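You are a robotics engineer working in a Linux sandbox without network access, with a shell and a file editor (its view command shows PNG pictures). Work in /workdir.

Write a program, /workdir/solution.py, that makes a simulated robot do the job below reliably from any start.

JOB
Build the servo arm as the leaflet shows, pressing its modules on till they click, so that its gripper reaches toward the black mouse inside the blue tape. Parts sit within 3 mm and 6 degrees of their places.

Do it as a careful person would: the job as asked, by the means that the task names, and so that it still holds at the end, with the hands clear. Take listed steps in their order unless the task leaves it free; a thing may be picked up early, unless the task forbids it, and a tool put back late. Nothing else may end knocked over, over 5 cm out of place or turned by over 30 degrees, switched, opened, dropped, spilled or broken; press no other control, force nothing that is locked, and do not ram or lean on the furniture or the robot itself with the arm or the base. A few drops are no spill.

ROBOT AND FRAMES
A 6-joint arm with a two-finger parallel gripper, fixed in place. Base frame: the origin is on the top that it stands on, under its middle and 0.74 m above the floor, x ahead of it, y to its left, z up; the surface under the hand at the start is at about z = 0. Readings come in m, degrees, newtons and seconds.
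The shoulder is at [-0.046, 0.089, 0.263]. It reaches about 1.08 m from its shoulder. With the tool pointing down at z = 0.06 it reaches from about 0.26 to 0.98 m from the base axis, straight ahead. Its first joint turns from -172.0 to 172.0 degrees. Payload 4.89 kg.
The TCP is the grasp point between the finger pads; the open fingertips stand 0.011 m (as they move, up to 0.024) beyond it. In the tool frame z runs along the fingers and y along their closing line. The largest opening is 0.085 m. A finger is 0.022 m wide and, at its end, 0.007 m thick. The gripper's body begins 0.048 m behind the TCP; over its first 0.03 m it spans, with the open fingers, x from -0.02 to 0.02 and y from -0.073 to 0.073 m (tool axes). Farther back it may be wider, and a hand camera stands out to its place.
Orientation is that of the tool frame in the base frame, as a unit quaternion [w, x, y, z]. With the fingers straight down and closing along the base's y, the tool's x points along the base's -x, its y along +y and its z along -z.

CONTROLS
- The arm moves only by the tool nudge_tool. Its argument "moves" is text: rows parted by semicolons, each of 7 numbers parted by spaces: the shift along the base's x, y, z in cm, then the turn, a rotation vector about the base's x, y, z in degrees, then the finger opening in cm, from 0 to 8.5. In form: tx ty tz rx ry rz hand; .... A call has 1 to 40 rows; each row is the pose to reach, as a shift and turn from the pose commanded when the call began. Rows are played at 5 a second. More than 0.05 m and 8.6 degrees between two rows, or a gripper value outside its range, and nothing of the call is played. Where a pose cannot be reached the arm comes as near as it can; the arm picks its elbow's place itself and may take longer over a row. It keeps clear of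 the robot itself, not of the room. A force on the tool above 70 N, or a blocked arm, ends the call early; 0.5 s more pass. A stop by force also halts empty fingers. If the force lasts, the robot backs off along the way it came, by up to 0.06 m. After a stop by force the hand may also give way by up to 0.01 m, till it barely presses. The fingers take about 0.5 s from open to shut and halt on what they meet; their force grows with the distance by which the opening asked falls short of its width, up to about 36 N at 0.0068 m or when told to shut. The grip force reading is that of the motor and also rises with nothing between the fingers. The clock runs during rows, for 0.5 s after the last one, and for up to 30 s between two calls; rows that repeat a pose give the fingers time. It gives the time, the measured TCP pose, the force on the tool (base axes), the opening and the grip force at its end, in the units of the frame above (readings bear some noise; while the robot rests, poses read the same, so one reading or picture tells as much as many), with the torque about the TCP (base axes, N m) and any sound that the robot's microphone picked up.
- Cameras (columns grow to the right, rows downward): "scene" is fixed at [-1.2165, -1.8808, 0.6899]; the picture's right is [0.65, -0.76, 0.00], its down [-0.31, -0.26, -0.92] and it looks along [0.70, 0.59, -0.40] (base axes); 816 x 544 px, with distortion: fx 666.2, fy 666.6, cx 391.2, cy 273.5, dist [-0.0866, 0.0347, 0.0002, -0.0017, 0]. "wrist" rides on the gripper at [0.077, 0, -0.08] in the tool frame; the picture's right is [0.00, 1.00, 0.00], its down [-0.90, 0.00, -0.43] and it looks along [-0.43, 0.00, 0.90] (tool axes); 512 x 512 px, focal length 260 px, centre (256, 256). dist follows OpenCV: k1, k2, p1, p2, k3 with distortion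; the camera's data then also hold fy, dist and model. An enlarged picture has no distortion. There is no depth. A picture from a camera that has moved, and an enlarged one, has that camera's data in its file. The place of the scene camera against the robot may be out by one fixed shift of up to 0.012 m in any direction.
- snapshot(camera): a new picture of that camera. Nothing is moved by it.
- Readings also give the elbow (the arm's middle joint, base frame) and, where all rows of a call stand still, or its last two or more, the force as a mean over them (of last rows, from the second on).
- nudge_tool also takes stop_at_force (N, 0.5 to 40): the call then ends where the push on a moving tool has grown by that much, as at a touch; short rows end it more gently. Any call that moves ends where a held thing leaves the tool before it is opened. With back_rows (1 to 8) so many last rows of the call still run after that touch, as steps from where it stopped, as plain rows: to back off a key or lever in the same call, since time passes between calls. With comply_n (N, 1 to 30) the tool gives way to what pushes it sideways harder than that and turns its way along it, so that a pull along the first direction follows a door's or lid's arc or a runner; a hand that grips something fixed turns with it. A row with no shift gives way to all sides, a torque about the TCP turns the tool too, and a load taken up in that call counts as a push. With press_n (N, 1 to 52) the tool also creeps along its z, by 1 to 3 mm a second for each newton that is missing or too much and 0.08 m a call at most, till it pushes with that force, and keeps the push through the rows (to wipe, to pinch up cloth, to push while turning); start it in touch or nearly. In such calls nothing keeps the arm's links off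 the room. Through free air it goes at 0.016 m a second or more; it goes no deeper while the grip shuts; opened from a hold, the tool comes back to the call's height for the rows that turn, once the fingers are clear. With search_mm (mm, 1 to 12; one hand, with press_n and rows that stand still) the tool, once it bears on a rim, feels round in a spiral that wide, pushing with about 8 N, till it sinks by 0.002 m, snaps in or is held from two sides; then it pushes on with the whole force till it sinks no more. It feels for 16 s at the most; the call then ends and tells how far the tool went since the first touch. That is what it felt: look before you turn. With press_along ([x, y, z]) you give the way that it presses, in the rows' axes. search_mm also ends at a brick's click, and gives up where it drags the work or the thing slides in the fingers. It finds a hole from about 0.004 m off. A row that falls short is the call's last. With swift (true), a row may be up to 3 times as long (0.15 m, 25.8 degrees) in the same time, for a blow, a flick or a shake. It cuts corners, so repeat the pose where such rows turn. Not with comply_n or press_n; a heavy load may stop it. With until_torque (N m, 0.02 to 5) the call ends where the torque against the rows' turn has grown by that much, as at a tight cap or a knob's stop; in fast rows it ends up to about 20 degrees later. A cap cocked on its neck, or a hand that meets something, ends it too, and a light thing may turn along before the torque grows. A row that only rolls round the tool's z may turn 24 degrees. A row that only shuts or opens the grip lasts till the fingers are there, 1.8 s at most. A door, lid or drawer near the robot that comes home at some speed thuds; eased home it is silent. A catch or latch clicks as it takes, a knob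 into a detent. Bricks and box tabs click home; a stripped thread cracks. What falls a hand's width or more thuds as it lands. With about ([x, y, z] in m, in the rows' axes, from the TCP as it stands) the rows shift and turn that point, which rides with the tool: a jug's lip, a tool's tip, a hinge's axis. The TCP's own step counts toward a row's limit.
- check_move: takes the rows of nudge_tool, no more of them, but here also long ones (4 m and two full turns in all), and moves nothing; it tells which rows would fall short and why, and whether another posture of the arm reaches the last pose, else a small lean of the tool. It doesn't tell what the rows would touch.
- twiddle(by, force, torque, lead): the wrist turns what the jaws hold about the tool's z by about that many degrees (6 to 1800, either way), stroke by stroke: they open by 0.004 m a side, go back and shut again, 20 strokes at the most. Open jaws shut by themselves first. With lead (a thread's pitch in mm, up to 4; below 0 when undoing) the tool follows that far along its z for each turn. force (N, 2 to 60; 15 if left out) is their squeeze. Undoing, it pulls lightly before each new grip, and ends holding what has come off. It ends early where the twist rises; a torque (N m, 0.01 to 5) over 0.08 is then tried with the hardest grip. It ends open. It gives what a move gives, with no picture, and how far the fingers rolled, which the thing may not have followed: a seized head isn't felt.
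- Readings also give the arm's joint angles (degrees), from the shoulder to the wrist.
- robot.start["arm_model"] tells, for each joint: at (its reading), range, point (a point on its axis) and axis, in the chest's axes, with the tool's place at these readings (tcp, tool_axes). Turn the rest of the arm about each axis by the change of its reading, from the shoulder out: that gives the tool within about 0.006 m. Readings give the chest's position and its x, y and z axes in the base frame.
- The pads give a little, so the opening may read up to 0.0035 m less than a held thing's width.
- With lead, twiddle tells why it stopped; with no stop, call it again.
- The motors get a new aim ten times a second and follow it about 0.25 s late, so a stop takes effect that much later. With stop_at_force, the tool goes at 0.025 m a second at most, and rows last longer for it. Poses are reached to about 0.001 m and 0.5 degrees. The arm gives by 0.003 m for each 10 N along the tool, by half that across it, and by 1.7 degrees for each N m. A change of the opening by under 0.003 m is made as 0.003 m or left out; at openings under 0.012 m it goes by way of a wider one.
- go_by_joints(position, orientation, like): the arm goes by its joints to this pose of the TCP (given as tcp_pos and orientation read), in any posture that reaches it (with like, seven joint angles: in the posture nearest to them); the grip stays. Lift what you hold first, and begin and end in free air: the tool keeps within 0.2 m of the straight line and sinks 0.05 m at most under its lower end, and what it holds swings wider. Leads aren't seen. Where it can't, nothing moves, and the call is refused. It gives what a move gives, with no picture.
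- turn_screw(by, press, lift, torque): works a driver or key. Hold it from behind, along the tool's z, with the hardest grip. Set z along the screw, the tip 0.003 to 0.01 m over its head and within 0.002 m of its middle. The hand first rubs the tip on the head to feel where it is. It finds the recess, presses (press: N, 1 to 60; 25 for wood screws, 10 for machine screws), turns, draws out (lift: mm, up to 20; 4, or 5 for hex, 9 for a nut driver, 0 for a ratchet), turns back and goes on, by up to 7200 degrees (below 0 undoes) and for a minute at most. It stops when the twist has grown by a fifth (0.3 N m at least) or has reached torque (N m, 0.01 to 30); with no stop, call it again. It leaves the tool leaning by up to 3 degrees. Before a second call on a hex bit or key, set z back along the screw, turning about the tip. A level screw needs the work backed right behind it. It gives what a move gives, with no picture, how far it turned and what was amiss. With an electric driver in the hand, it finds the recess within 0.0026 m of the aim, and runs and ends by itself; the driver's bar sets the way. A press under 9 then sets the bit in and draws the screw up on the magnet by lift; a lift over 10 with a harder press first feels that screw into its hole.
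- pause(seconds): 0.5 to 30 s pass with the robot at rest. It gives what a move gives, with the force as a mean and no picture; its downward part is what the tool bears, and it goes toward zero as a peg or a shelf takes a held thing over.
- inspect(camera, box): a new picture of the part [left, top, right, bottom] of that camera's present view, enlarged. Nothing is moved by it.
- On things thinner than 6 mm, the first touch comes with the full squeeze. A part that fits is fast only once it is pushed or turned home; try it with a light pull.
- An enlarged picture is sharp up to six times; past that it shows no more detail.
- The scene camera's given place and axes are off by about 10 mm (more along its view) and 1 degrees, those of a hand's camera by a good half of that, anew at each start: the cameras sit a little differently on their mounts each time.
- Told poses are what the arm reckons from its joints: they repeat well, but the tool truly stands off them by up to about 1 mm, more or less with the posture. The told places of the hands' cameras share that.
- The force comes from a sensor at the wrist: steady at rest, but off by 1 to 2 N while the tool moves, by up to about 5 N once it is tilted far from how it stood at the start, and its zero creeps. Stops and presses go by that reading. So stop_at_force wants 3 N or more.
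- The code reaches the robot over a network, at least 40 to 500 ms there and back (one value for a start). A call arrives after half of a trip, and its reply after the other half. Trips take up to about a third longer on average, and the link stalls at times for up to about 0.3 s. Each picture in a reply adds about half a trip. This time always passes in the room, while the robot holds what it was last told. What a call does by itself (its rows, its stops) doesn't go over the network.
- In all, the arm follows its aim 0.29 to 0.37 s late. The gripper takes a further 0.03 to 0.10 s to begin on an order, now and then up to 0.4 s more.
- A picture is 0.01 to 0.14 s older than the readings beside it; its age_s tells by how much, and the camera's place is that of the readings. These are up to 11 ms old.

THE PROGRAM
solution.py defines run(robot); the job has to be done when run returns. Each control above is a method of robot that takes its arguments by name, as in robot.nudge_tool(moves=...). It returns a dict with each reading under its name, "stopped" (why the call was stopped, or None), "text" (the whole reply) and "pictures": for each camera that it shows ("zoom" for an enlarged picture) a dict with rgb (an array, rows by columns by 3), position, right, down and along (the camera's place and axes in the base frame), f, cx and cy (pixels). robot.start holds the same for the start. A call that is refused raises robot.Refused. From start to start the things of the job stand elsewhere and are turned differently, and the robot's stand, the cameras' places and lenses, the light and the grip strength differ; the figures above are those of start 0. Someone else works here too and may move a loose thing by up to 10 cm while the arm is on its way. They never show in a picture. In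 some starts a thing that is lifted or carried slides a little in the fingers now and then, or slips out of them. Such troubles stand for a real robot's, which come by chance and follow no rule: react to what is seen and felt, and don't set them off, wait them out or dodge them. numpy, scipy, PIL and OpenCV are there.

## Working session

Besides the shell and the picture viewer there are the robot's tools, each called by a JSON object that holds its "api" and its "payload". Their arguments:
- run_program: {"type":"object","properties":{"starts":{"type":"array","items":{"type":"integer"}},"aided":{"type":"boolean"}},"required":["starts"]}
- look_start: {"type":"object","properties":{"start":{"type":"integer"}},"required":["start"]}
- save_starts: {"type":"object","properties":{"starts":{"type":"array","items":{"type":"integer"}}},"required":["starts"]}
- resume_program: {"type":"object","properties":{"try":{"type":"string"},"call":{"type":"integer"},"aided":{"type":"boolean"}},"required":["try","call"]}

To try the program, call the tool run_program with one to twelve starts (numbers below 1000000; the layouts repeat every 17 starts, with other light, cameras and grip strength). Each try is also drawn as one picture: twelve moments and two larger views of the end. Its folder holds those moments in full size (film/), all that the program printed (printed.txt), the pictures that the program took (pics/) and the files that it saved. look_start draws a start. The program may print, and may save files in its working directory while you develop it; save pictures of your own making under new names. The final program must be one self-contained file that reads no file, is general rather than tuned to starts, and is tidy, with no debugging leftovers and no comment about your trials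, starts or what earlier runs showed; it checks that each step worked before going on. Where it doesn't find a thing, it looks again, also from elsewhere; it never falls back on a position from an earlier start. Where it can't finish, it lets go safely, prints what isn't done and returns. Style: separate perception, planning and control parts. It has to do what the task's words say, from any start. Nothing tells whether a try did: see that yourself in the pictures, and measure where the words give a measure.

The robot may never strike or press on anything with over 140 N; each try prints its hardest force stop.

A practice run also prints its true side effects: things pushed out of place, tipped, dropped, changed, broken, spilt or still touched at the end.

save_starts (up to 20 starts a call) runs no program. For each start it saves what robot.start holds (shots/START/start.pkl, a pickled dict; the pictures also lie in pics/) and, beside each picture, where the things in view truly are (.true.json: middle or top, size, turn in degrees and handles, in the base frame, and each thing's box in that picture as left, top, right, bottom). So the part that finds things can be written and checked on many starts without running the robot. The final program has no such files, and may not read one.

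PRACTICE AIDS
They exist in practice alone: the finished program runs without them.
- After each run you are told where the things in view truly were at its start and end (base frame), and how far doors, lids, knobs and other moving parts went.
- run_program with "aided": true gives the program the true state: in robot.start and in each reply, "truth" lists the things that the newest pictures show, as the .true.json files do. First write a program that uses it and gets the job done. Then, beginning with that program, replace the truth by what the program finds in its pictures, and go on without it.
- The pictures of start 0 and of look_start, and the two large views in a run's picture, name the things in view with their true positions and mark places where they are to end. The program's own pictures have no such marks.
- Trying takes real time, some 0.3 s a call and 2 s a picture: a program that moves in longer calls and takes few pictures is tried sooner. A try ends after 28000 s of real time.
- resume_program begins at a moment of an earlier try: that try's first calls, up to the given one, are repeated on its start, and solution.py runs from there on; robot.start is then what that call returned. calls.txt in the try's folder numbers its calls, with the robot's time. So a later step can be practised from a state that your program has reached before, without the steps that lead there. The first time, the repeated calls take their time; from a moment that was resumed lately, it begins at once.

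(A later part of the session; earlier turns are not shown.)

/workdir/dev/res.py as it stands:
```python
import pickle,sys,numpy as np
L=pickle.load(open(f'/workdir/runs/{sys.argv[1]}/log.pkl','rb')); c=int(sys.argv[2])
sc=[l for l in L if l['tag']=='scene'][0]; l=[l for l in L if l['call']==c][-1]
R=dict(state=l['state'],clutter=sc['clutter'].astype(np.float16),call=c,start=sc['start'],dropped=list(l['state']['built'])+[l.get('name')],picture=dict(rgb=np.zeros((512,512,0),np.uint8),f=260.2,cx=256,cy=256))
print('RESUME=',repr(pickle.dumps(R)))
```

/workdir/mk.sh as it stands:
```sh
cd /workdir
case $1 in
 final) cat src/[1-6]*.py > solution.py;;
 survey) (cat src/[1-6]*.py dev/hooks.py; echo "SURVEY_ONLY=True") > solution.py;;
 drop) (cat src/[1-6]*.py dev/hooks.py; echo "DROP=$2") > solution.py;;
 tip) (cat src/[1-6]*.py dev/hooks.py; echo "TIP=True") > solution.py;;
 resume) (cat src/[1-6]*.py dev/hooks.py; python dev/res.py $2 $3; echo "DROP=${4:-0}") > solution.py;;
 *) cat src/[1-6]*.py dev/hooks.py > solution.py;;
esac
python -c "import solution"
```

```bash
cd /workdir; sed -n 380,720p src/40_planning.py; cat src/50_control.py
```

```text
    options = itertools.product((0, 50, -50, 100, -100, 180), range(-40, 41, 10), (-30, -20, 0, 20, 30), (0, 90))
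    for spin, outward, leftward, farther in sorted(
            options, key=lambda o: abs(o[0]) / 4 + np.hypot(o[1] - lean[0], o[2] - lean[1]) + o[3] / 5):
        slant = np.hypot(outward, leftward)
        axes = attitude(bearing + yaw + spin, bearing + np.degrees(np.arctan2(leftward, outward)), slant)
        away = (distance + farther) / np.cos(np.radians(slant)) ** 0.7
        tool = pose(spot - axes[:, 2] * away - axes @ lens.mount[:3, 3], axes)
        if space.room(tool, FULL_OPENING) >= 20 and (not unhidden or space.sees((tool @ lens.mount)[:3, 3], spot)):
            yield tool


def finger_axes(closing, up, lean=0.0):
    """The tool's axes for closing along a line, with the fingers pointing down but for a lean about that line."""
    along = turn(closing * lean) @ unit(closing * (closing @ up) - up)
    return np.c_[np.cross(closing, along), closing, along]


def pinch_pose(pinch, place, flip):
    """The tool's pose for a pinch on a standing part."""
    axes = finger_axes(np.array(pinch.closing, float) * flip, np.array(Z))
    return place @ pose(pinch.point, axes) @ pose((0, 0, pinch.depth - tip_reach(pinch.width)))


def lean_cost(lean):
    return np.abs(lean) / 25 + (lean / 40) ** 2


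def extremes(values, masks):
    """The least and the greatest of some values within each of several masks."""
    return np.array([np.where(masks, values, 1e3).min(-1), np.where(masks, values, -1e3).max(-1)])


def pad_places(points, up, slack):
    """Where the pads would meet two opposite faces of a part that lies on a table: (cost, width, point).

    All is in the tool's axes, about the part's centroid; the point lies between the fingertips.
    The slack is by how much the faces may be out of square.
    """
    x, y, z = points.T
    slides, tips = (grid.ravel() for grid in np.meshgrid(np.arange(x.min() // 5 + 1, x.max() / 5) * 5,
                                                         np.arange(z.min() + 7, z.max() + 8, 3.5)))
    aside, behind = np.abs(x - slides[:, None]), tips[:, None] - z
    met = (aside < 10) & (behind > 1) & (behind < 36)
    sides, inner = extremes(y, (aside < 12.5) & (behind > -1.5)), extremes(y, met & (aside < 6))
    widths, spots = sides[1] - sides[0], np.c_[slides, sides.mean(0), tips]
    floor_gaps = spots @ up - 11 * abs(up[0]) - (widths / 2 + 12) * abs(up[1]) - (points @ up).min()
    good = (np.abs(sides - inner).max(0) < slack) & (widths > 7) & (widths < 74) & (floor_gaps > 2.2)
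    faces = [met[good] & (np.abs(y - side[good, None]) < slack + 0.4) for side in sides]
    bounds = np.array([[extremes(values, face) for values in (x, z)] for face in faces])
    low, high = bounds[:, :, 0].max(0), bounds[:, :, 1].min(0)
    size, lever = np.linalg.norm(np.maximum(high - low, 0), axis=0), np.linalg.norm(low + high, axis=0) / 2
    costs = (30 + 1.5 * lever) / np.maximum(size, 1) + np.maximum(4 - floor_gaps[good], 0) / 2
    firm = (high - low > -0.5).all(0) & (size > 6) & (lever < 4 * size)
    return sorted(zip(costs[firm], widths[good][firm], spots[good][firm]), key=score)


def stretches(values):
    """The ranges along the closing line that are tried: all of a part, or the two ends of a long one."""
    low, high = values.min() - 20, values.max() + 20
    return [(low, high)] if high - low < 150 else [(low, low + 70), (high - 70, high)]


def closing_lines(part, up, rough):
    """The lines along which the fingers may close on a part, each with the width that it must have, if any."""
    if rough:
        ways = itertools.product(range(0, 180, 15), (0, -0.18, 0.18))
        return [(unit(heading(angle) + (0, 0, rise)) @ laid(part.shape, up)[:3, :3], None) for angle, rise in ways]
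    lines = [(np.array(line, float), None) for line in (X, Y, Z)]
    if part.round_piece:
        axis, diameter = part.round_piece
        lines += [(turn(np.multiply(axis, angle)) @ Y, diameter) for angle in range(15, 180, 15) if angle != 90]
    return [(line, wanted) for line, wanted in lines if abs(line @ up) < 0.6]


@functools.cache
def grips(name, up, rough):
    """All ways to hold a part that lies with some direction up: (cost, width, the tool's pose in its frame).

    Rough grips need not be square to its faces; they are good only for dragging it.
    """
    part, up, found = PARTS[name], unit(up), []
    for (closing, wanted), lean in itertools.product(closing_lines(part, up, rough), np.arange(-67.5, 68, 7.5)):
        axes = finger_axes(closing, up, lean)
        points = (surface(part.shape) - part.shape.centroid) @ axes
        for low, high in stretches(points[:, 1]):
            piece, chosen = points[(points[:, 1] > low) & (points[:, 1] < high)], []
            for cost, width, spot in pad_places(piece, up @ axes, 6.0 if rough else 0.3):
                fits = abs(width - (wanted or width)) < 1 and low + 12 < spot[1] - width / 2 < high - 12 - width
                alike = [other for wide, other in chosen if abs(wide - width) < 8]
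                if fits and len(alike) < 5 and all(np.linalg.norm(spot - other) > 9 for other in alike):
                    chosen.append((width, spot))
                    tool = pose(part.shape.centroid, axes) @ pose(spot - (0, 0, tip_reach(width)))
                    cost += lean_cost(lean) + 5 * abs(closing @ up) + abs(spot[1]) / 10
                    found += [(cost, width, tool @ pose(yaw=yaw)) for yaw in (0, 180)]
    return sorted(found, key=score)


def grips_at(name, place, rough=False):
    return [(cost, width, place @ tool) for cost, width, tool in grips(name, tuple(place[2, :3].round(2)), rough)]


@dataclass
class Pick:
    """How to take a part: the tool's pose, the opening on the way in, and the gap that leaves."""
    load: Load
    tool: np.ndarray
    opening: float
    room: float
    rough: bool = False

    @property
    def hover(self):
        return self.tool @ pose((0, 0, -HOVER))


def plan_pick(space, name, place, width, tool):
    """The best opening for taking a part with the tool at a pose; None if the hand has no room."""
    if not space.kinematics.reaches(tool) or space.scene.bars(tool):
        return None
    own = apply(inverse(tool) @ place, surface(PARTS[name].shape))
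    shut_room = space.room(tool, width)
    if shut_room < 1 or box_gaps(hand_boxes(width)[2:], own).min() < 0:
        return None
    best, way = None, [tool @ pose((0, 0, -back)) for back in (0, 15, 35, HOVER)]
    for extra in (18, 12, 8, 5):
        opening = min(width + extra, FULL_OPENING)
        swept = hand_boxes(opening)
        swept[:, 0, 2] -= HOVER
        if box_gaps(swept, own).min() < 1.5:
            continue
        room = min(space.room_along(way, opening, needed=1.0), shut_room, extra / 2)
        if room > 1.0 and (best is None or room > best.room):
            best = Pick(Load(name, width, inverse(tool) @ place), tool, opening, room)
        if room >= extra / 2:
            break
    return best


def seat_room(space, load, seat):
    """The hand's room as it puts a load on its seat, opens and draws back."""
    tool = space.scene.board @ seat @ inverse(load.hold)
    way = [tool, shifted(tool, (0, 0, 20)), shifted(tool, (0, 0, 50)), tool @ pose((0, 0, -HOVER))]
    return -1.0 if space.scene.bars(tool) else space.room_along(way, load.width + 8, needed=0.8)


def seatings(space, name, place):
    """Ways to take and seat a standing part with the tool upright: (cost, pick, the part's pose on the board)."""
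    part = PARTS[name]
    turns = [(spin, 1) for spin in np.arange(0, 360, part.period)] if part.period < 180 else [(0, 1), (0, -1)]
    for (rank, pinch), (spin, flip) in itertools.product(enumerate(part.pinches), turns):
        start = place @ pose(yaw=spin)
        pick = plan_pick(space, name, start, pinch.width, pinch_pose(pinch, start, flip))
        end_spins = [spin] if part.shape.words else np.arange(0, 360, max(part.period, 90))
        for seat in [pose(part.seat, yaw=end_spin) for end_spin in end_spins if pick]:
            room = seat_room(space, pick.load, seat)
            if room < 0.8:
                continue
            tool = space.scene.board @ seat @ inverse(pick.load.hold)
            rolls = np.array([space.kinematics.roll(pick.tool), space.kinematics.roll(tool)])
            cost = abs(rolls[0] - rolls[1]) / 200 + np.maximum(abs(rolls) - 160, 0).sum() / 2
            room_above = space.room(shifted(tool, (0, 0, 45)), pinch.width + 8)
            cost -= min(pick.room, 7) + 0.5 * min(room, 4) + 0.1 * room_above
            cost += 1.5 * rank * (not part.round_piece) + max(abs(rolls[1]) - 120, 0) * part.keyed_unseen
            yield cost, pick, seat


def plan_seating(space, name, place):
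    """The best way to take a part to its seat: (pick, the part's pose on the board), or None."""
    if place[2, 2] < STANDING:
        return None
    best = min(seatings(space, name, place), key=score, default=None)
    if best is None and not PARTS[name].clicks and len(space.scene.built) > list(PARTS).index(name):
        return plan_slipping_in(space, name, place)
    return best and best[1:]


def plan_slipping_in(space, name, place):
    """Like plan_seating, but with the tool leaning, for a part that has to go back under the built arm."""
    seat = pose(PARTS[name].seat)
    for _, width, tool in grips_at(name, place):
        if seat_room(space, Load(name, width, inverse(tool) @ place), seat) > 2:
            pick = plan_pick(space, name, place, width, tool)
            if pick:
                return pick, seat
    return None


def free_spots(space, shape, near, count=24):
    """Spots on the table with room for a shape; best are the roomy ones near a point and in easy reach."""
    scene = space.scene
    spots = Grid.about(scene.board, 640, 20.0).all_points().reshape(-1, 3)
    spots = spots[(spots[:, :2] @ scene.ground[:, :2].T + scene.ground[:, 2]).max(1) < 0]
    clear = KDTree(space.points[:, :2]).query(spots[:, :2])[0] - (shape.high - shape.low)[:2].min() / 2
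    awkward = np.maximum(abs(space.kinematics.radius(spots) - EASY_REACH) - 230, 0)
    cost = np.linalg.norm(spots - near, axis=1) / 90 - np.minimum(clear, 65) / 9 + awkward / 25
    chosen = []
    for spot in spots[clear > 18][np.argsort(cost[clear > 18])]:
        if len(chosen) < count and all(np.linalg.norm(spot - other) > 45 for other in chosen):
            chosen.append(spot)
    return chosen


def improves(before, after):
    """Whether a part has come much nearer to standing, by the cosines of its tilts."""
    return after > min(before + 0.2, 0.99)


def best_release(load, standing, mishaps):
    """How best to let a load go on the table so that it stands, or comes nearer to it: (cost, up, up at rest)."""
    ups, ends, margins = topples(load.shape)
    seen = ups @ load.hold[:3, :3].T
    floor = (apply(load.hold, load.shape.corners) @ seen.T).min(0)
    gaps = [(box_corners(hand_boxes(load.width + extra), np.eye(4)) @ seen.T).min(1) - floor for extra in (0, 12)]
    gaps = np.minimum(*gaps)
    tipping = angle_between(ups, ends)
    costs = 7 * (1 - ends[:, 2]) + 4 * (ends[:, 2] < 0.99) + 20 * ~improves(standing, ends[:, 2])
    costs += (tipping > 1) * (3 + tipping / 7) + lean_cost(angle_between(seen, -np.array(Z))) + 5 * np.abs(seen[:, 1])
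    costs += np.maximum(SAFE_TIP - margins, 0) / 2
    for name, hold, up in mishaps:
        if name == load.name:
            costs += 6 * is_near(hold, load.hold, 12, 12) + 6 * (tipping > 1) * (angle_between(ups, up) < 12)
    able = (gaps[:4].min(0) > 1.8) & (gaps[4:].min(0) > 5) & (seen[:, 2] < -0.38) & (np.abs(seen[:, 1]) < 0.72)
    best = np.where(able & (ends[:, 2] > standing - 0.2), costs, np.inf)
    return best.min(), ups[best.argmin()], ends[best.argmin()]


def transfers(space, name, place):
    """Ways to take a part and let it go nearer to standing, about the best first: (pick, up, up at rest)."""
    options = []
    for cost, width, tool in grips_at(name, place):
        if space.kinematics.reaches(tool):
            more, up, end = best_release(Load(name, width, inverse(tool) @ place), place[2, 2], space.scene.mishaps)
            options += [(cost + more, width, tool, up, end)] * int(np.isfinite(more))
    waiting = []
    for cost, width, tool, up, end in sorted(options, key=score):
        while waiting and waiting[0][0] <= cost:
            yield waiting.pop(0)[1:]
        pick = plan_pick(space, name, place, width, tool)
        if pick:
            waiting = sorted(waiting + [(cost + max(6 - pick.room, 0), pick, up, end)], key=score)
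    yield from (option[1:] for option in waiting)


def plan_transfer(space, name, place, accept):
    """Takes a part and lays it down elsewhere: (pick, (its pose when let go, its pose at rest)), or None."""
    shape, refused = PARTS[name].shape, set()
    spots = free_spots(space, shape, foot(shape, place))
    for pick, up, end in itertools.islice(transfers(space, name, place), 30):
        held, budget = laid(shape, up), 12
        fallen = toppled(shape, held, end)
        for spot in spots:
            options = []
            for there in (pose(spot, yaw=yaw) for yaw in range(0, 360, 30)):
                tool, final = there @ held @ inverse(pick.load.hold), there @ fallen
                key = (*spot, *final[:2, :3].round(1).ravel())
                if key in refused or space.scene.bars(tool) or not space.kinematics.reaches(tool):
                    continue
                clear = min(space.near(shape.bounds, each, 50) for each in (there @ held, final))
                way = [tool @ pose((0, 0, -back)) for back in (0, 30, HOVER)] + [shifted(tool, (0, 0, 30))]
                if clear > 18 and space.room_along(way, pick.load.width + 12, needed=4) >= 4:
                    spun = abs(space.kinematics.roll(tool) - space.kinematics.roll(pick.tool))
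                    options.append((spun / 15 - clear, key, there @ held, final))
            for _, key, goal, final in sorted(options, key=score)[:3]:
                if accept(final):
                    return pick, (goal, final)
                refused.add(key)
                budget -= 1
            if budget <= 0:
                break
    return None


def easy_to_seat(space, name, place):
    return place[2, 2] > STANDING and any(pick.room >= 4 and space.room(pick.hover, pick.opening) >= 15
                                          for _, pick, _ in seatings(space, name, place))


def plan_remedy(kinematics, scene, name):
    """A transfer that brings a part to where it can be seated from, or at least be brought nearer to standing."""
    now, then = Space(kinematics, scene, name), Space(kinematics, scene.before(name), name)

    def accept(place):
        if place[2, 2] > STANDING:
            return easy_to_seat(then, name, place)
        return any(improves(place[2, 2], end[2]) for _, _, end in itertools.islice(transfers(now, name, place), 3))

    return plan_transfer(now, name, scene.loose[name], accept)


def plan_drag(space, name, place):
    """For a part that no firm grip gets at: a rough pick, and the shift that drags it to a better spot."""
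    shape, ground, spot = PARTS[name].shape, space.scene.ground, foot(PARTS[name].shape, place)

    def drawback(shift):
        awkward = max(abs(space.kinematics.radius(spot + shift) - EASY_REACH) - 200, 0)
        outside = max((ground[:, :2] @ (spot + shift)[:2] + ground[:, 2]).max(), 0)
        return awkward + 2 * outside - space.near(shape.bounds, shifted(place, shift), 60) / 2

    def steps(start, shift):
        return straight(start, shifted(start, shift), 10)

    needed = space.near(shape.bounds, place, 5) - 1
    shifts = sorted((length * heading(angle) for length in (35, 70) for angle in range(0, 360, 20)), key=drawback)
    shifts = [shift for shift in shifts if drawback(shift) < drawback(np.zeros(3)) - 8
              and all(space.near(shape.bounds, step, 5) >= needed for step in steps(place, shift))]
    for _, width, tool in grips_at(name, place, rough=True) if shifts else ():
        pick = plan_pick(space, name, place, width, tool)
        for shift in shifts if pick else ():
            if space.room_along(steps(tool, shift) + [shifted(pick.hover, shift)], pick.opening, needed=1) > 1:
                return replace(pick, rough=True), shift
    return None


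def blocker(kinematics, scene, name):
    """A neighbour that can be moved, and without which a part could be taken; None if there is none."""
    movable = scene.loose | {other: scene.board @ scene.built[other] for other in scene.lying_free()}
    distances = {other: difference(place, scene.loose[name])[0] for other, place in movable.items() if other != name}
    for other in sorted((other for other in distances if distances[other] < 170), key=distances.get):
        built = {key: seat for key, seat in scene.built.items() if key != other}
        freed = replace(scene, built=built, loose={key: place for key, place in scene.loose.items() if key != other})
        if next(transfers(Space(kinematics, freed, name), name, scene.loose[name]), None) and \
                plan_remedy(kinematics, replace(freed, loose={**scene.loose, other: movable[other]}), other):
            return other
    return None


def plan_push(space, name, place):
    """The tool's pose with its shut fingertips on top of a part, over its socket; None if there is no room."""
    part = PARTS[name]
    above = np.r_[part.mate[:2], part.shape.high[2] + 10]
    top = above - np.array(Z) * part.shape.cast(above, -np.array([Z], float))[0][0]
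    own, options = apply(place, surface(part.shape)), []
    for yaw in range(0, 360, 90):
        tool = place @ pose(top, attitude(yaw)) @ pose((0, 0, -tip_reach(0)))
        proud = -box_gaps(hand_boxes(0), apply(inverse(tool), own)).min()
        room = space.room_along([shifted(tool, (0, 0, up)) for up in (0, 30)], 0)
        if room > 2 and proud < 0.6:
            options.append((room - abs(space.kinematics.roll(tool)) / 30, tool))
    return max(options, key=score)[1] if options else None


# ======================================================================================
# Control
# ======================================================================================

GIVE = 0.37                 # mm by which the arm yields to each newton along the tool
MOST_TRIES = 16             # for each part
MOST_TILT = 5.0             # of a part in the fingers that is to be pressed home


class Trouble(Exception):
    """A step did not go as planned."""


SETBACKS = (Trouble, ValueError, LookupError, cv2.error)    # also what a fit raises on a picture that shows too little


class Arm:
    """Moves the tool and takes pictures."""

    def __init__(self, robot):
        self.robot = robot
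        self.lens = Lens()
        self.opening = FULL_OPENING         # as last asked for
        self.camera_offsets = []
        self.sounds = []
        self.note(robot.start)
        self.aim = self.tool

    def note(self, reply):
        w, x, y, z = reply['orientation']
        self.tool = pose(np.array(reply['tcp_pos']) * 1000, Rotation.from_quat([x, y, z, w]).as_matrix())
        self.width = reply['width'] * 1000
        self.roll = reply['joint angles'][-1]
        self.force = np.array(reply['ft_force'])
        self.torque = np.array(reply['ft_torque'])
        return reply

    def call(self, control, **arguments):
        """Uses one of the robot's controls and listens for sounds."""
        try:
            reply = control(**arguments)
        except self.robot.Refused as refusal:
            raise Trouble(f'the robot refused: {refusal}') from refusal
        for line in reply.get('text', '').splitlines():
            if line.startswith('heard'):
                self.sounds += re.findall('[a-z]+', line)[1:]
        return reply

    def clicked(self):
        return 'snap' in self.sounds or 'click' in self.sounds

    def rows(self, tools):
        """Poses as the text of rows."""
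        rows, spin = [], np.zeros(3)
        for tool in tools:
            short = turn_of(tool[:3, :3] @ self.aim[:3, :3].T)
            spin = min((short, short - 360 * unit(short)), key=lambda way: np.linalg.norm(way - spin))
            rows.append(np.r_[(tool[:3, 3] - self.aim[:3, 3]) / 10, spin, self.opening / 10])
        return '; '.join(' '.join(f'{value:.3f}' for value in row) for row in rows)

    def can_follow(self, tools, then=()):
        """Asks the robot whether it could go along a way, and then on to a few more poses."""
        some = tools[::-1][::len(tools) // 37 + 1][::-1] + list(then)
        return 'fall short' not in self.call(self.robot.check_move, moves=self.rows(some))['text']

    def play(self, tools, opening=None, **options):
        """Plays poses as rows, in one call."""
        self.opening = self.opening if opening is None else float(np.clip(opening, 0, FULL_OPENING))
        reply = self.note(self.call(self.robot.nudge_tool, moves=self.rows(tools), **options))
        if 'press_n' in options:
            self.aim = self.tool @ pose((0, 0, -GIVE * self.force @ self.tool[:3, 2]))
        elif reply['stopped'] or difference(tools[-1], self.tool)[0] > 2:
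            self.aim = shifted(self.tool, -GIVE * self.force * (np.linalg.norm(self.force) > 4))
        else:
            self.aim = blend(tools[-1], self.tool, 0.5)
        if 'left the tool' in (reply['stopped'] or ''):
            raise Trouble('the part slipped out of the fingers')
        return reply

    def follow(self, tools, opening=None, speed=1.0):
        """Goes through the poses, starting and ending gently."""
        rows = pace([self.aim] + list(tools), speed)
        rows += [rows[-1]] * 2
        for first in range(0, len(rows), 40):
            reply = self.play(rows[first:first + 40], opening)
            if reply['stopped']:
                raise Trouble(f"the arm stopped on its way: {reply['stopped']}")
        if difference(rows[-1], self.tool)[0] > 2:
            self.play(straight(self.aim, rows[-1])[:38] + [rows[-1]] * 2)
        if difference(rows[-1], self.tool)[0] > 5:
            raise Trouble('the arm fell short of its aim')

    def move(self, tool, opening=None, speed=1.0):
        self.follow(straight(self.aim, tool), opening, speed)

    def feel(self, tool, force, spacing=5.0):
        """Goes straight to a pose unless the tool meets something; tells whether it did."""
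        rows = straight(self.aim, tool, spacing)
        return bool(self.play(rows[:39] + [rows[:39][-1]], stop_at_force=force)['stopped'])

    def ease(self):
        """Takes the push off the tool."""
        for _ in range(3):
            if -self.force @ self.tool[:3, 2] < 3:
                break
            self.play([self.tool] * 3)

    def fingers(self, opening, rows=3):
        return self.play([self.aim] * rows, opening)

    def view(self, points=None, pad=1.25, window=None):
        """A picture; enlarged on the given points or window, if any."""
        if points is not None:
            whole = self.robot.start['pictures']['wrist']
            pixels = View(whole, self.tool, self.width, self.lens).pixels(points)
            side = whole['rgb'].shape[0]
            low, high = np.clip(pixels.min(0), 0, side), np.clip(pixels.max(0), 0, side)
            size = int(np.clip((high - low).max() * pad, side / 5, side - 2))
            left, top = np.clip((low + high - size) / 2, 0, side - size)
            window = (left, top, left + size, top + size)
        if window is None:
            picture = self.call(self.robot.snapshot, camera='wrist')['pictures']['wrist']
        else:
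            picture = self.call(self.robot.inspect, camera='wrist', box=[int(v) for v in window])['pictures']['zoom']
        axes = Rotation.from_matrix(np.c_[picture['right'], picture['down'], picture['along']]).as_matrix()
        told = pose(np.array(picture['position']) * 1000, axes) @ inverse(TOLD_MOUNT)
        self.camera_offsets.append(told[:3, 3] - self.tool[:3, 3])
        told = shifted(told, -np.mean(self.camera_offsets, axis=0))
        return View(picture, blend(self.tool, told, 0.5), self.width, self.lens)


def blend(first, second, share):
    step = turn_of(second[:3, :3] @ first[:3, :3].T)
    return pose(first[:3, 3] + share * (second - first)[:3, 3], turn(step * share) @ first[:3, :3])


def pace(tools, speed):
    """Rows along a path, within the limits of a row and slower at both ends."""
    efforts = [max(shift / 44, spin / 8) / speed for shift, spin in map(difference, tools, tools[1:])]
    marks = np.r_[0, np.cumsum(efforts)] + np.arange(len(tools)) * 1e-9
    count = int(np.ceil(marks[-1] + 1.2))
    steps = np.minimum(np.minimum(np.arange(1, count + 1), np.arange(count, 0, -1)) * 0.4, 1)
    while steps.sum() < marks[-1]:
        steps = np.insert(steps, len(steps) // 2, 1.0)
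    places = np.interp(np.cumsum(steps) / steps.sum() * marks[-1], marks, np.arange(len(tools)))
    return [blend(tools[min(int(at), len(tools) - 2)], tools[min(int(at), len(tools) - 2) + 1],
                  at - min(int(at), len(tools) - 2)) for at in places]
```

```bash
cd /workdir; cat dev/stress2.py; echo ------; cat dev/stress.py; echo -----; cat dev/rel.py; echo ----; tail -5 dev/stress_a.txt dev/stress_b.txt; echo; cat dev/rel_after.txt | tail -20
```

```text
exec(open('/workdir/dev/dry.py').read().split("if __name__")[0])
S=pickle.load(open('/workdir/dev/scenes.pkl','rb'))
def make(seed):
    own_pool=seed>=1000
    rng=np.random.default_rng(seed)
    r,st,state,cl=S[rng.integers(len(S))]; sc=scene_of(state,cl); k=Kinematics(st)
    pool=np.concatenate([[apply(inverse(s[2]['board']),apply(P,PARTS[n].shape.middle)) for n,P in s[2]['loose'].items()] for s in S if abs(yaw_of(s[2]['board'])-yaw_of(sc.board))<10])
    sc.loose={}
    for n in sorted(PARTS,key=lambda n:-PARTS[n].shape.radius):
        if own_pool: pool=np.array([apply(inverse(s[2]['board']),apply(s[2]['loose'][n],PARTS[n].shape.middle)) for s in S if n in s[2]['loose']])
        tree=KDTree(sc.cloud()[:,:2]); sh=PARTS[n].shape
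        for _ in range(3000):
            c=apply(sc.board,pool[rng.integers(len(pool))]+np.r_[rng.normal(0,45 if own_pool else 25,2),0]); 
            P=pose((c[0],c[1],sc.table),yaw=rng.uniform(0,360))@pose((-sh.middle[0],-sh.middle[1],0))
            rr=np.linalg.norm((c-k.shoulder)[:2]); own=apply(P,surface(sh))
            if 200<rr<1055 and tree.query(own[:,:2])[0].min()>22 and apply(inverse(sc.board),c)[1]>-260 and not any(s_.gap(apply(inverse(Q),own)).min()<0 for s_,Q in sc.things()): break
        sc.loose[n]=P
    sc.loose={n:sc.loose[n] for n in PARTS}; sc.enclose()
    return k,sc,r
if __name__=='__main__':
  for seed in range(int(sys.argv[1]),int(sys.argv[2])):
    k,sc,r=make(seed); t=time.time()
    print(seed,r[-8:],dry(k,sc),round(time.time()-t),flush=True)
------
exec(open('/workdir/dev/dry.py').read().split("if __name__")[0])
runs=sorted(glob.glob('/workdir/runs/02[1-3]_start*'))+['/workdir/runs/017_start10','/workdir/runs/018_start5']
S=[]
for r in runs:
    L=pickle.load(open(r+'/log.pkl','rb')); l=[l for l in L if l['tag']=='scene'][0]
    S.append((r,{k:v for k,v in l['start'].items() if k!='pictures'},l['state'],l['clutter'])); del L
pickle.dump(S,open('/workdir/dev/scenes.pkl','wb'))
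for r,st,state,cl in S:
    sc=scene_of(state,cl); out=[]
    for n,P in sc.loose.items():
        own=apply(P,surface(PARTS[n].shape))[:,:2]
        d=min((KDTree(apply(Q,surface(sh))[:,:2]).query(own)[0].min(), 'L' if sh is LEAFLET else 'B' if sh is BOARD else 'S' if sh is STAND else 'p') for sh,Q in sc.things(n))
        out.append((round(d[0]),d[1],n[:5]))
    print(r[-8:],sorted(out)[:6])
-----
import pickle, numpy as np, sys
sys.path.insert(0,'/workdir')
np.set_printoptions(precision=2,suppress=True,linewidth=200)
from solution import *
s=pickle.load(open('/workdir/shots/8004/start.pkl','rb'))
K=Kinematics(s)
def margin(sh,up,end):
    ups=directions(3000); ends=ENDS.setdefault(id(sh),settle(sh,ups))
    return angle_between(ups[ends@end<0.9],up).min()
ENDS={}
for name,part in PARTS.items():
    sh=part.shape
    for r in rests(sh,max(part.period,90))[1:]:
        sc=Scene(table=0.0,board=pose((605,370,0)))
        sc.loose[name]=pose((650,0,0),yaw=33)@r
        sc.fixtures=[(LEAFLET,pose((605,679,0)))]
        sc.enclose()
        o=next(transfers(Space(K,sc,name),name,sc.loose[name]),None)
        if o is None: print(name,r[2,:3],'NONE'); continue
        pick,up,end=o; h=pick.load.hold
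        print(f'{name:15s}',r[2,:3],'w %.0f'%pick.load.width,'lean %.0f/%.0f'%(angle_between(pick.tool[:3,2],-np.array(Z)),angle_between(h[:3,:3]@up,-np.array(Z))),'end',end,'tip %.0f'%angle_between(up,end),'margin %.0f'%margin(sh,up,end))
----

forearm         [-0.  1. -0.] w 12 lean 15/39 end [0. 0. 1.] tip 36 margin 23
forearm         [ 0. -1.  0.] w 12 lean 15/45 end [0. 0. 1.] tip 31 margin 29
forearm         [ 0. -0. -1.] w 12 lean 60/61 end [0. 0. 1.] tip 59 margin 25
forearm         [ 0.   -0.87 -0.49] w 12 lean 29/0 end [ 0. -1. -0.] tip 0 margin 26
forearm         [-0.    0.87 -0.49] w 12 lean 29/0 end [0. 1. 0.] tip 0 margin 26
counterweight   [ 0. -0. -1.] w 28 lean 37/52 end [ 1. -0. -0.] tip 0 margin 30
counterweight   [-0.  1. -0.] w 28 lean 60/30 end [0. 0. 1.] tip 0 margin 61
wrist servo     [-0.  1.  0.] w 20 lean 45/45 end [0. 0. 1.] tip 0 margin 13
wrist servo     [-0. -1.  0.] w 20 lean 45/45 end [0. 0. 1.] tip 0 margin 13
wrist servo     [-0.84  0.    0.54] w 34 lean 30/27 end [0. 0. 1.] tip 0 margin 13
wrist servo     [ 0.89  0.   -0.45] w 34 lean 60/48 end [0. 0. 1.] tip 13 margin 12
wrist servo     [-0.29 -0.   -0.96] w 34 lean 67/39 end [-0.84  0.    0.54] tip 0 margin 36
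gripper         [ 1.   -0.    0.03] w 33 lean 53/36 end [0. 0. 1.] tip 0 margin 8
gripper         [-0.    0.98 -0.18] w 22 lean 52/48 end [0. 0. 1.] tip 0 margin 8
camera          [-1.  0. -0.] w 24 lean 30/60 end [0. 0. 1.] tip 0 margin 32
camera          [0. 1. 0.] w 24 lean 30/60 end [0. 0. 1.] tip 0 margin 32
camera          [-0. -1.  0.] w 24 lean 30/60 end [0. 0. 1.] tip 0 margin 32
camera          [ 0. -0. -1.] w 24 lean 37/53 end [1. 0. 0.] tip 0 margin 11
camera          [ 0.87 -0.    0.49] w 24 lean 22/38 end [0. 0. 1.] tip 0 margin 32
camera          [ 1. -0.  0.] w 24 lean 30/60 end [0. 0. 1.] tip 0 margin 32tail: option used in invalid context -- 5
```

```bash
cd /workdir; cat dev/hooks.py
```

```text
import pickle as _pickle, sys as _sys, traceback as _tb, time as _time, random as _random
np.set_printoptions(suppress=True,precision=2,linewidth=200)
_NAMES={'arm battery':'battery','black mouse':'mouse','servo controller':'controller','red stop button':'stop button','blue elbow servo':'elbow servo','forearm tube':'forearm','small gripper':'gripper','white camera':'camera'}
_LOG=[]; _TR={}; _S={'calls':0,'b':None,'t':0,'stop':None}; _TXT=[]; _DROPPED=set()
def _state(b):
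    s=b.scene
    return dict(table=s.table,board=s.board,wall=s.wall,ground=s.ground,loose=dict(s.loose),built=dict(s.built),fix=[('L' if a is LEAFLET else 'S',p) for a,p in s.fixtures],mount=b.arm.lens.mount,colour=b.arm.lens.table,barred=list(s.barred),unsure=set(b.unsure),
                load=None if b.load is None else (b.load.name,b.load.width,b.load.hold),in_hand=None if getattr(b,'in_hand',None) is None else (b.in_hand.place.copy(),b.in_hand.support))
def _say(*a): _TXT.append(' '.join([f"[{_S['calls']} {_S['t']:.0f}s]"]+[str(x) for x in a]))
_print=print
def print(*a):
    _say('PRINT',*a)
    if not str(a[0]).startswith('Trying'): _print(*a)
_view=Arm.view
def _v(self,*a,**k):
    v=_view(self,*a,**k); f=_sys._getframe(1)
    _LOG.append(dict(tag=f.f_code.co_name,up=f.f_back.f_code.co_name,name=f.f_locals.get('name') or getattr(f.f_locals.get('load'),'name',None) or f.f_back.f_locals.get('name'),jpg=cv2.imencode('.jpg',v.rgb,[1,97,cv2.IMWRITE_JPEG_SAMPLING_FACTOR,cv2.IMWRITE_JPEG_SAMPLING_FACTOR_444])[1],f=v.focal,c=v.centre+0.5,tool=v.tool,w=v.opening,call=_S['calls'],state=_state(_S['b']),truth=dict(_TR),fresh=_S.get('fresh')))
    return v
Arm.view=_v
def _wrapf(name,fmt):
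    f=globals()[name]
    def g(*a,**k):
        t=_time.process_time(); r=f(*a,**k); m=fmt(a,r)
        if m: _say('  ',name,m,'(%.1fs)'%(_time.process_time()-t))
        return r
    globals()[name]=g
def _pn(part): return [n for n,p in PARTS.items() if p is part or p.shape is part][0]
def _d(a,b): return f'{(b-a)[:3,3]} {turn_of(b[:3,:3]@a[:3,:3].T)}'
def _tilt(p): return np.degrees(np.arccos(np.clip(p[2,2],-1,1)))
def _at(n,p): return f'{apply(p,PARTS[n].shape.middle).round(0)} tilt {_tilt(p):.0f} up {p[2,:3]}'
def _true(n): return f"TRUE {(np.array(_TR[n]['centre'])*1000).round(0)} tilt {_TR[n].get('tilt')}"+('' if n in _S.get('fresh',[]) else ' (stale)') if n in _TR else ''
_wrapf('examine',lambda a,r:f'{_pn(a[0])} {r[0]:.2f} {_d(a[1],r[1])}')
_wrapf('far_apart',lambda a,r:f'{_pn(a[0])} '+'; '.join(f'{m:.2f} {_at(_pn(a[0]),p)}' for m,p in r)+' '+_true(_pn(a[0])))
_wrapf('study',lambda a,r:f'{_pn(a[0])} {r[0]:.2f} {_at(_pn(a[0]),r[1])} {len(a[2])} views '+_true(_pn(a[0])))
_wrapf('slide_in_hand',lambda a,r:'None' if r is None else '' if np.allclose(r,np.eye(4)) else f'{apply(r,apply(a[1].place,a[0].middle))-apply(a[1].place,a[0].middle)} {turn_of(r)}')
_wrapf('refit_board',lambda a,r:f'{r.support} {_d(a[1],r.place)}')
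_wrapf('fit_mate',lambda a,r:f'{r.support} {_d(a[1],r.place)}')
_wrapf('fit_spin',lambda a,r:f'{_pn(a[0])} {r:.1f}' if abs(r)>0.9 or r==0 else '')
_wrapf('plan_drag',lambda a,r:f'{a[1]} '+('None' if r is None else f'w {r[0].load.width:.0f} lean {180-_tilt(r[0].tool):.0f} {r[1]}'))
_wrapf('blocker',lambda a,r:f'{a[2]} {r}')
_wrapf('calibrate',lambda a,r:f'{r.support} {r.place[:3,3]} {turn_of(r.place)} mount {a[0].mount[:3,3]}')
_wrapf('recognise',lambda a,r:f'{len(a[1])} spots, missing {[n for n in a[0] if n not in r]} low {[(n,round(float(m),2)) for n,(m,p) in r.items() if m<0.75]}')
_rec=recognise
def recognise(*a):
    r=_rec(*a)
    for n,(m,x,y,yaw) in globals().get('CORRUPT',{}).items():
        R=pose(yaw=yaw); r[n]=m,shifted(R,np.r_[np.subtract((x,y),apply(R,PARTS[n].shape.middle)[:2]),r[n][1][2,3]])
    return r
_wrapf('plan_remedy',lambda a,r:f'{a[2]} '+('None' if r is None else f'w {r[0].load.width:.0f} lean {180-_tilt(r[0].tool):.0f}/{180-_tilt(r[1][0]@inverse(r[0].load.hold)):.0f} tip {angle_between(r[1][0][2,:3],r[1][1][2,:3]):.0f} room {r[0].room:.1f} from {_at(a[2],a[1].loose[a[2]])} to {_at(a[2],r[1][1])}'))
def _wrapm(cls,name):
    f=getattr(cls,name)
    def g(self,*a,**k):
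        _say(name,*[x for x in a if isinstance(x,str)])
        if name=='advance': _LOG.append(dict(tag='advance',name=a[0],state=_state(self),call=_S['calls'],truth=dict(_TR)))
        return f(self,*a,**k)
    setattr(cls,name,g)
for _n in ('advance','search','recover','set_aside','push_home','put_down','withdraw','review'): _wrapm(Builder,_n)
_sv=Builder.survey
def _survey(self):
    _sv(self); _LOG.append(dict(tag='scene',state=_state(self),clutter=self.scene.clutter,truth=dict(_TR),call=_S['calls'],start={k:v for k,v in self.arm.robot.start.items() if k!='pictures'})); _say('surveyed',len(self.scene.clutter))
    if globals().get('SURVEY_ONLY'): raise SystemExit
Builder.survey=_survey
_init=Builder.__init__
def _i(self,robot): _S['b']=self; _init(self,robot)
Builder.__init__=_i
_play=Arm.play
def _p(self,tools,opening=None,**k):
    b=_S['b']; f=_sys._getframe(1)
    if globals().get('DROP') and b.load and b.load.name not in _DROPPED and f.f_code.co_name=='follow' and f.f_back.f_code.co_name=='go':
        _DROPPED.add(b.load.name)
        if _RND.random()<DROP:
            i=_RND.randrange(1,len(tools)); tools=tools[:i+2]
            self.opening=0; rows=self.rows(tools).split('; '); w=min(8.5,b.load.width/10+1.5)
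            rows=[r if j<i-1 else r.rsplit(' ',1)[0]+f' {w:.2f}' for j,r in enumerate(rows+[rows[-1]]*2)][-40:]
            self.note(self.robot.nudge_tool(moves='; '.join(rows))); self.aim=self.tool; self.opening=w*10
            _say('DROP',b.load.name,'at',self.tool[:3,3]); raise Trouble('test drop')
    try: r=_play(self,tools,opening,**k)
    except Trouble: _say('SLIP',b.load and b.load.name,self.tool[:3,3]); raise
    if opening==0 and f.f_code.co_name=='fingers' and 'load' in f.f_back.f_locals and abs(self.width-f.f_back.f_locals['load'].width)>1.5: _say('      width',round(self.width,1),round(f.f_back.f_locals['load'].width,1))
    while f and 'end' not in f.f_locals: f=f.f_back
    extra=[l for l in r['text'].split('\n') if not any(l.startswith(x) for x in ('mean f','time_s','tcp_pos','orient','ft_','width','grip_f','joint','elbow','chest'))]
    if not k and not r['stopped'] and difference(tools[-1],self.tool)[0]>3 and len(tools)<40: _say('      SHORT',_d(tools[-1],self.tool),'F',self.force)
    if extra or 'press_n' in k or (k and f): _say('     ',k,'h %.1f'%(self.tool[2,3]-f.f_locals['end'][2,3]) if f else '',(self.tool-f.f_locals['end'])[:2,3] if f else self.tool[:3,3],'F',self.force,'Tz',self.torque[2],'w %.1f'%self.width,[e.split(';')[0].replace('the force on the tool changed by as much as was asked','touch')[:150] for e in extra])
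    return r
Arm.play=_p
_run=run
def run(robot):
    global _RND; _RND=_random.Random(str(robot.start['tcp_pos'])+str(sum(p['rgb'].sum() for k,p in robot.start.get('pictures',{}).items() if k=='wrist')))
    def wrap_(name):
        f=getattr(robot,name)
        def g(**k):
            r=f(**k); _S['calls']+=1; _S['t']=r.get('time_s',_S['t'])
            if name in ('snapshot','inspect'):
                _S['fresh']=[]
                for o in r.get('truth',[]) or []:
                    n=_NAMES.get(o['name'],o['name']); b=_S['b']; _S['fresh'].append(n)
                    if n in _TR and (n in PARTS or 'board' in n or 'stand' in n) and _S.get('last')!=n and np.linalg.norm(np.subtract(o['centre'],_TR[n]['centre']))>0.0025 and not (b.load and b.load.name==n): _say('   TRUTH moved',n,_TR[n]['centre'],'->',o['centre'],o['yaw'],o.get('tilt'))
                    _TR[n]=o
                if _S['b'].load: _S['last']=_S['b'].load.name
            return r
        setattr(robot,name,g)
    for n in ('nudge_tool','snapshot','inspect','check_move','pause'): wrap_(n)
    try:
        if globals().get('RESUME'):
            R=_pickle.loads(RESUME); robot.start.setdefault('pictures',{}); robot.start['pictures']['wrist']=robot.snapshot(camera='wrist')['pictures']['wrist'] if 0 else R['picture']
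            b=Builder(robot); st=R['state']; b.arm.lens.mount=st['mount']; b.arm.lens.table=st['colour']; _S['calls']=R['call']; _DROPPED.update(R['dropped']); b.kinematics=Kinematics(R['start'])
            b.scene=Scene(st['table'],st['board'],st['wall'],st['ground'],dict(st['loose']),dict(st['built']),[(LEAFLET if k=='L' else STAND,p) for k,p in st['fix']],R['clutter']); b.unsure=set(st['unsure']); b.arm.opening=b.arm.width
            _LOG.append(dict(tag='scene',state=_state(b),clutter=b.scene.clutter,truth={},call=R['call'],start=R['start']))
            b.build(); b.withdraw(); print('left',[n for n in PARTS if n not in b.scene.built])
        else: _run(robot)
    except SystemExit: pass
    except Exception: print(_tb.format_exc())
    finally:
        _say('end cpu',round(_time.process_time())); _pickle.dump(_LOG,open('log.pkl','wb')); open('log.txt','w').write('\n'.join(_TXT)+'\n')
        _print('drops',sum('DROP' in t for t in _TXT),'slips',sum('SLIP' in t for t in _TXT),'other retries',sum('Trying' in t and 'test drop' not in t and 'slipped' not in t for t in _TXT))


_TIPPED=set(); _adv=Builder.advance; _br=best_release
def _advance(self,name):
    global best_release
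    if globals().get('TIP') is not None and name not in _TIPPED and name in self.scene.loose and name in globals().get('ONLY',PARTS):
        _TIPPED.add(name); part=PARTS[name]; rs=rests(part.shape,max(part.period,90))[1:]
        k=TIP.get(round(float(self.kinematics.shoulder[0]))*1000+round(float(self.kinematics.shoulder[1])),0) if isinstance(TIP,dict) else _RND.randrange(60)
        T=rs[k%len(rs)][2,:3]; Ts=np.array([turn((0,0,a))@T for a in np.arange(0,360,part.period)])
        off=lambda u: np.degrees(np.arccos(np.clip((u@Ts.T).max(-1),-1,1)))
        def br(load,standing,m):
            ups,ends,margins=topples(load.shape); seen=ups@load.hold[:3,:3].T
            floor=(apply(load.hold,load.shape.corners)@seen.T).min(0)
            gaps=np.minimum(*[(box_corners(hand_boxes(load.width+e),np.eye(4))@seen.T).min(1)-floor for e in (0,12)])
            costs=off(ends)/3+lean_cost(angle_between(seen,-np.array(Z)))+np.maximum(24-margins,0)/2+angle_between(ups,ends)/10
            able=(gaps[:4].min(0)>1.8)&(gaps[4:].min(0)>5)&(seen[:,2]<-0.38)&(np.abs(seen[:,1])<0.72)&(off(ends)<off(self.scene.loose[name][2,:3])-10)
            b=np.where(able,costs,np.inf); return b.min(),ups[b.argmin()],ends[b.argmin()]
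        _say('TIP',name,'aim',T)
        for _ in range(3):
            if off(self.scene.loose[name][2,:3])<15: break
            best_release=br
            try: goal=self.take(name,lambda: plan_transfer(self.space(name),name,self.scene.loose[name],lambda p:True))
            finally: best_release=_br
            if goal is None: break
            self.put_down(*goal); self.locate()
        _say('TIPPED',name,_at(name,self.scene.loose[name]),_true(name))
    _adv(self,name)
Builder.advance=_advance
_rem=Builder.remedy
def _remedy(self,name):
    n=len(self.scene.mishaps); r=_rem(self,name)
    if len(self.scene.mishaps)>n: _say('MISHAP',name,_at(name,self.scene.loose[name]),_true(name))
    return r
Builder.remedy=_remedy
```

```bash
cd /workdir; cat dev/dry.py; tail -n 8 dev/stress_a.txt; (timeout 500 python dev/stress2.py 1000 1016 > dev/stress_c.txt 2>&1 &); timeout 500 python dev/rel.py > dev/rel_now.txt 2>&1; diff dev/rel_after.txt dev/rel_now.txt && echo same; cat dev/stress_c.txt
```

```text
exec(open('/workdir/dev/lib.py').read())
import time
def dry(k,sc,verbose=False):
    notes=[]
    def remedy(n):
        r=plan_remedy(k,sc,n)
        if r is None: return False
        notes.append(f'{n}:lean{180-np.degrees(np.arccos(r[0].tool[2,2])):.0f}/w{r[0].load.width:.0f}'); sc.loose[n]=r[1][1]; return True
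    for name in PARTS:
        if name not in sc.loose: sc.built[name]=pose(PARTS[name].seat); continue
        for t in range(5):
            if PARTS[name].seat[2]+PARTS[name].shape.high[2]>130:
                for later in [o for o in sc.loose if o!=name]:
                    sp=Space(k,sc.before(later),later)
                    if not easy_to_seat(sp,later,sc.loose[later]) and easy_to_seat(Space(k,sc,later),later,sc.loose[later]) or plan_seating(sp,later,sc.loose[later]) is None: remedy(later)
            p=plan_seating(Space(k,sc,name),name,sc.loose[name])
            if p: break
            if not remedy(name):
                o=blocker(k,sc,name)
                if o is None or o not in sc.loose or not remedy(o):
                    d=plan_drag(Space(k,sc,name),name,sc.loose[name])
                    if d: notes.append(f'DRAG {name} {d[1]} lean{180-np.degrees(np.arccos(d[0].tool[2,2])):.0f}'); sc.loose[name]=shifted(sc.loose[name],d[1]); continue
                    P=sc.loose[name]; c=apply(P,PARTS[name].shape.middle)
                    notes.append(f'FAIL {name} r{np.linalg.norm((c-k.shoulder)[:2]):.0f} relyaw {wrap(yaw_of(P)-k.bearing(c),180):.0f}'); break
        del sc.loose[name]; sc.built[name]=pose(PARTS[name].seat)
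    return notes
if __name__=='__main__':
  for run in sys.argv[1:]:
    L=pickle.load(open(f'/workdir/runs/{run}/log.pkl','rb')); l=[l for l in L if l['tag']=='scene'][0]
    t=time.time(); print(run,dry(Kinematics(l['start']),scene_of(l['state'],l['clutter'])),round(time.time()-t))
112 1_start3 ['mouse:lean8/w50', 'controller:lean8/w46', 'base servo:lean15/w20', 'turntable:lean15/w56', 'elbow servo:lean15/w42', 'camera:lean30/w24', 'upper arm link:lean23/w32', 'counterweight:lean45/w28'] 5
113 2_start3 ['base servo:lean15/w20', 'turntable:lean8/w56', 'wrist servo:lean8/w34', 'gripper:lean45/w33', 'upper arm link:lean30/w32'] 3
114 1_start3 ['elbow servo:lean23/w45', 'wrist servo:lean0/w34', 'gripper:lean15/w33', 'camera:lean15/w24'] 3
115 _start12 ['forearm:lean15/w12', 'camera:lean0/w24'] 3
116 2_start2 ['mouse:lean0/w50', 'stop button:lean15/w30', 'base servo:lean15/w53', 'shoulder servo:lean23/w42', 'forearm:lean0/w12', 'counterweight:lean23/w28', 'gripper:lean8/w33'] 4
117 1_start2 ['battery:lean8/w50', 'controller:lean30/w46', 'base servo:lean30/w53', 'camera:lean8/w24'] 3
118 2_start6 ['mouse:lean23/w52', 'elbow servo:lean15/w42', 'forearm:lean23/w12'] 2
119 2_start7 ['battery:lean15/w34', 'base servo:lean23/w53', 'gripper:lean38/w33', 'DRAG camera [-70.   0.   0.] lean45', 'camera:lean8/w24'] 4
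same
Traceback (most recent call last):
  File "/workdir/dev/stress2.py", line 1, in <module>
    exec(open('/workdir/dev/dry.py').read().split("if __name__")[0])
    ~~~~^^^^^^^^^^^^^^^^^^^^^^^^^^^^^^^^^^^^^^^^^^^^^^^^^^^^^^^^^^^^
  File "<string>", line 1, in <module>
  File "<string>", line 4, in <module>
  File "/workdir/dev/mont.py", line 3, in <module>
    run,a,b=sys.argv[1],int(sys.argv[2]),int(sys.argv[3]); W=int(sys.argv[4]) if len(sys.argv)>4 else 200
                                             ~~~~~~~~^^^
IndexError: list index out of range
```

```bash
cd /workdir; cat dev/lib.py | head -20; cat dev/mont.py; cat dev/mont2.py
```

```text
import glob,pickle,sys,json,re
import numpy as np,cv2
sys.path.insert(0,'/workdir/dev')
from mont import *
exec(''.join(open(f).read() for f in sorted(glob.glob('/workdir/src/[1-6]*.py'))))
np.set_printoptions(suppress=True,precision=2,linewidth=200)
NAMES={'arm battery':'battery','black mouse':'mouse','servo controller':'controller','red stop button':'stop button','blue elbow servo':'elbow servo','forearm tube':'forearm','small gripper':'gripper','white camera':'camera'}
def load(run):
    L=pickle.load(open(f'/workdir/runs/{run}/log.pkl','rb')); lens=Lens()
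    for l in L:
        if l['tag']=='mount': lens.mount=l['mount']
    for l in L:
        if 'rgb' in l: l['v']=View(dict(rgb=l['rgb'],f=l['f'],cx=l['c'][0],cy=l['c'][1]),l['tool'],l['w'],lens)
    return L,lens
def wire(v,things,img=None,col=(0,255,0),k=1):
    im=cv2.resize(v.rgb if img is None else img,None,fx=k,fy=k,interpolation=cv2.INTER_CUBIC) if img is None else img
    for sh,T in things:
        for s in sh.solids:
            for e in s.edges:
                P=apply(T,e)
import sys,json,glob
from PIL import Image, ImageDraw
run,a,b=sys.argv[1],int(sys.argv[2]),int(sys.argv[3]); W=int(sys.argv[4]) if len(sys.argv)>4 else 200
fs=[f for f in sorted(glob.glob(f'runs/{run}/pics/*.png'),key=lambda f:int(f.split('/')[-1].split('_')[0])) if a<=int(f.split('/')[-1].split('_')[0])<=b]
n=1400//W
im=Image.new('RGB',(W*n,W*((len(fs)+n-1)//n)))
for i,f in enumerate(fs):
    p=Image.open(f).convert('RGB').resize((W,W)); j=json.load(open(f[:-4]+'.json'))
    ImageDraw.Draw(p).text((3,3),f.split('/')[-1].split('_')[0]+' '+str([round(v,2) for v in j['position']]),fill=(255,0,0))
    im.paste(p,(W*(i%n),W*(i//n)))
im.save('dev/o.png'); print(len(fs))
import sys,glob,os,cv2,numpy as np
run,a,b=sys.argv[1],int(sys.argv[2]),int(sys.argv[3])
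fs=[f for f in sorted(glob.glob(f'/workdir/runs/{run}/pics/*.png')) if a<=int(os.path.basename(f)[:3])<=b and 'scene' not in f]
s=int(sys.argv[4]) if len(sys.argv)>4 else 200
ims=[]
for f in fs:
    im=cv2.resize(cv2.imread(f),(s,s),interpolation=cv2.INTER_AREA); cv2.putText(im,os.path.basename(f)[:3],(3,14),0,0.5,(0,255,255),1); ims.append(im)
n=1400//s
while len(ims)%n: ims.append(np.zeros_like(ims[0]))
cv2.imwrite('/workdir/dev/o.png',np.vstack([np.hstack(ims[i:i+n]) for i in range(0,len(ims),n)]))
print(len(fs))
```

```bash
cd /workdir; sed -i 's/^from mont import \*$//' dev/lib.py; (timeout 550 python dev/stress2.py 1000 1050 > dev/stress_c.txt 2>&1 &); timeout 550 python dev/stress2.py 100 150 > dev/stress_d.txt 2>&1; sleep 20; grep -c . dev/stress_c.txt dev/stress_d.txt dev/stress_a.txt dev/stress_b.txt; grep -c FAIL dev/stress_[abcd].txt; grep FAIL dev/stress_[abcd].txt
```

```text
dev/stress_c.txt:47
dev/stress_d.txt:50
dev/stress_a.txt:120
dev/stress_b.txt:300
dev/stress_a.txt:6
dev/stress_b.txt:5
dev/stress_c.txt:2
dev/stress_d.txt:0
dev/stress_a.txt:0 3_start9 ['battery:lean23/w34', 'FAIL mouse r928 relyaw 86', 'stop button:lean8/w30', 'base servo:lean30/w20', 'elbow servo:lean23/w45', 'forearm:lean15/w12', 'camera:lean23/w24'] 8
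dev/stress_a.txt:26 3_start9 ['DRAG mouse [-12.16  68.94   0.  ] lean30', 'FAIL mouse r971 relyaw -68', 'turntable:lean23/w56', 'shoulder servo:lean15/w45', 'forearm:lean15/w12', 'wrist servo:lean0/w34', 'camera:lean0/w24'] 14
dev/stress_a.txt:33 3_start9 ['DRAG mouse [-12.16  68.94   0.  ] lean23', 'gripper:lean23/w33', 'mouse:lean15/w52', 'FAIL stop button r981 relyaw -52', 'controller:lean8/w60'] 17
dev/stress_a.txt:40 _start11 ['FAIL mouse r1050 relyaw -22', 'stop button:lean15/w30', 'shoulder servo:lean38/w42', 'elbow servo:lean38/w41', 'forearm:lean8/w12'] 8
dev/stress_a.txt:61 2_start7 ['FAIL mouse r1045 relyaw 44', 'controller:lean23/w46', 'base servo:lean15/w53', 'elbow servo:lean38/w42', 'gripper:lean15/w33', 'camera:lean0/w24'] 5
dev/stress_a.txt:63 2_start7 ['DRAG mouse [12.16 68.94  0.  ] lean38', 'DRAG mouse [12.16 68.94  0.  ] lean30', 'DRAG mouse [-35.    60.62   0.  ] lean15', 'forearm:lean23/w28', 'wrist servo:lean15/w34', 'gripper:lean15/w33', 'FAIL counterweight r978 relyaw 50'] 5
dev/stress_b.txt:1024 _start11 ['base servo:lean30/w20', 'turntable:lean15/w56', 'forearm:lean0/w12', 'counterweight:lean0/w28', 'camera:lean0/w24', 'DRAG elbow servo [-17.5  -30.31   0.  ] lean32', 'FAIL elbow servo r1033 relyaw -35'] 6
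dev/stress_b.txt:1031 _start10 ['FAIL stop button r665 relyaw 3', 'controller:lean8/w46', 'turntable:lean15/w56', 'forearm:lean15/w12'] 10
dev/stress_b.txt:1050 2_start4 ['controller:lean15/w60', 'shoulder servo:lean0/w42', 'forearm:lean15/w12', 'FAIL gripper r653 relyaw -56'] 10
dev/stress_b.txt:1096 _start11 ['stop button:lean8/w30', 'base servo:lean23/w20', 'shoulder servo:lean23/w42', 'camera:lean0/w24', 'FAIL elbow servo r1037 relyaw -21', 'DRAG forearm [-65.78  23.94   0.  ] lean39', 'forearm:lean8/w12'] 13
dev/stress_b.txt:1240 2_start3 ['turntable:lean23/w56', 'forearm:lean30/w12', 'counterweight:lean0/w28', 'FAIL elbow servo r1046 relyaw -40'] 6
dev/stress_c.txt:1024 _start11 ['base servo:lean30/w20', 'turntable:lean15/w56', 'forearm:lean0/w12', 'counterweight:lean0/w28', 'camera:lean0/w24', 'DRAG elbow servo [-17.5  -30.31   0.  ] lean32', 'FAIL elbow servo r1033 relyaw -35'] 10
dev/stress_c.txt:1031 _start10 ['FAIL stop button r665 relyaw 3', 'controller:lean8/w46', 'turntable:lean15/w56', 'forearm:lean15/w12'] 19
```

```bash
cd /workdir; sh mk.sh tip; echo "ONLY=['controller','turntable','forearm','base servo','shoulder servo']" >> solution.py; python -c "import solution"
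```

```text
(no output)
```

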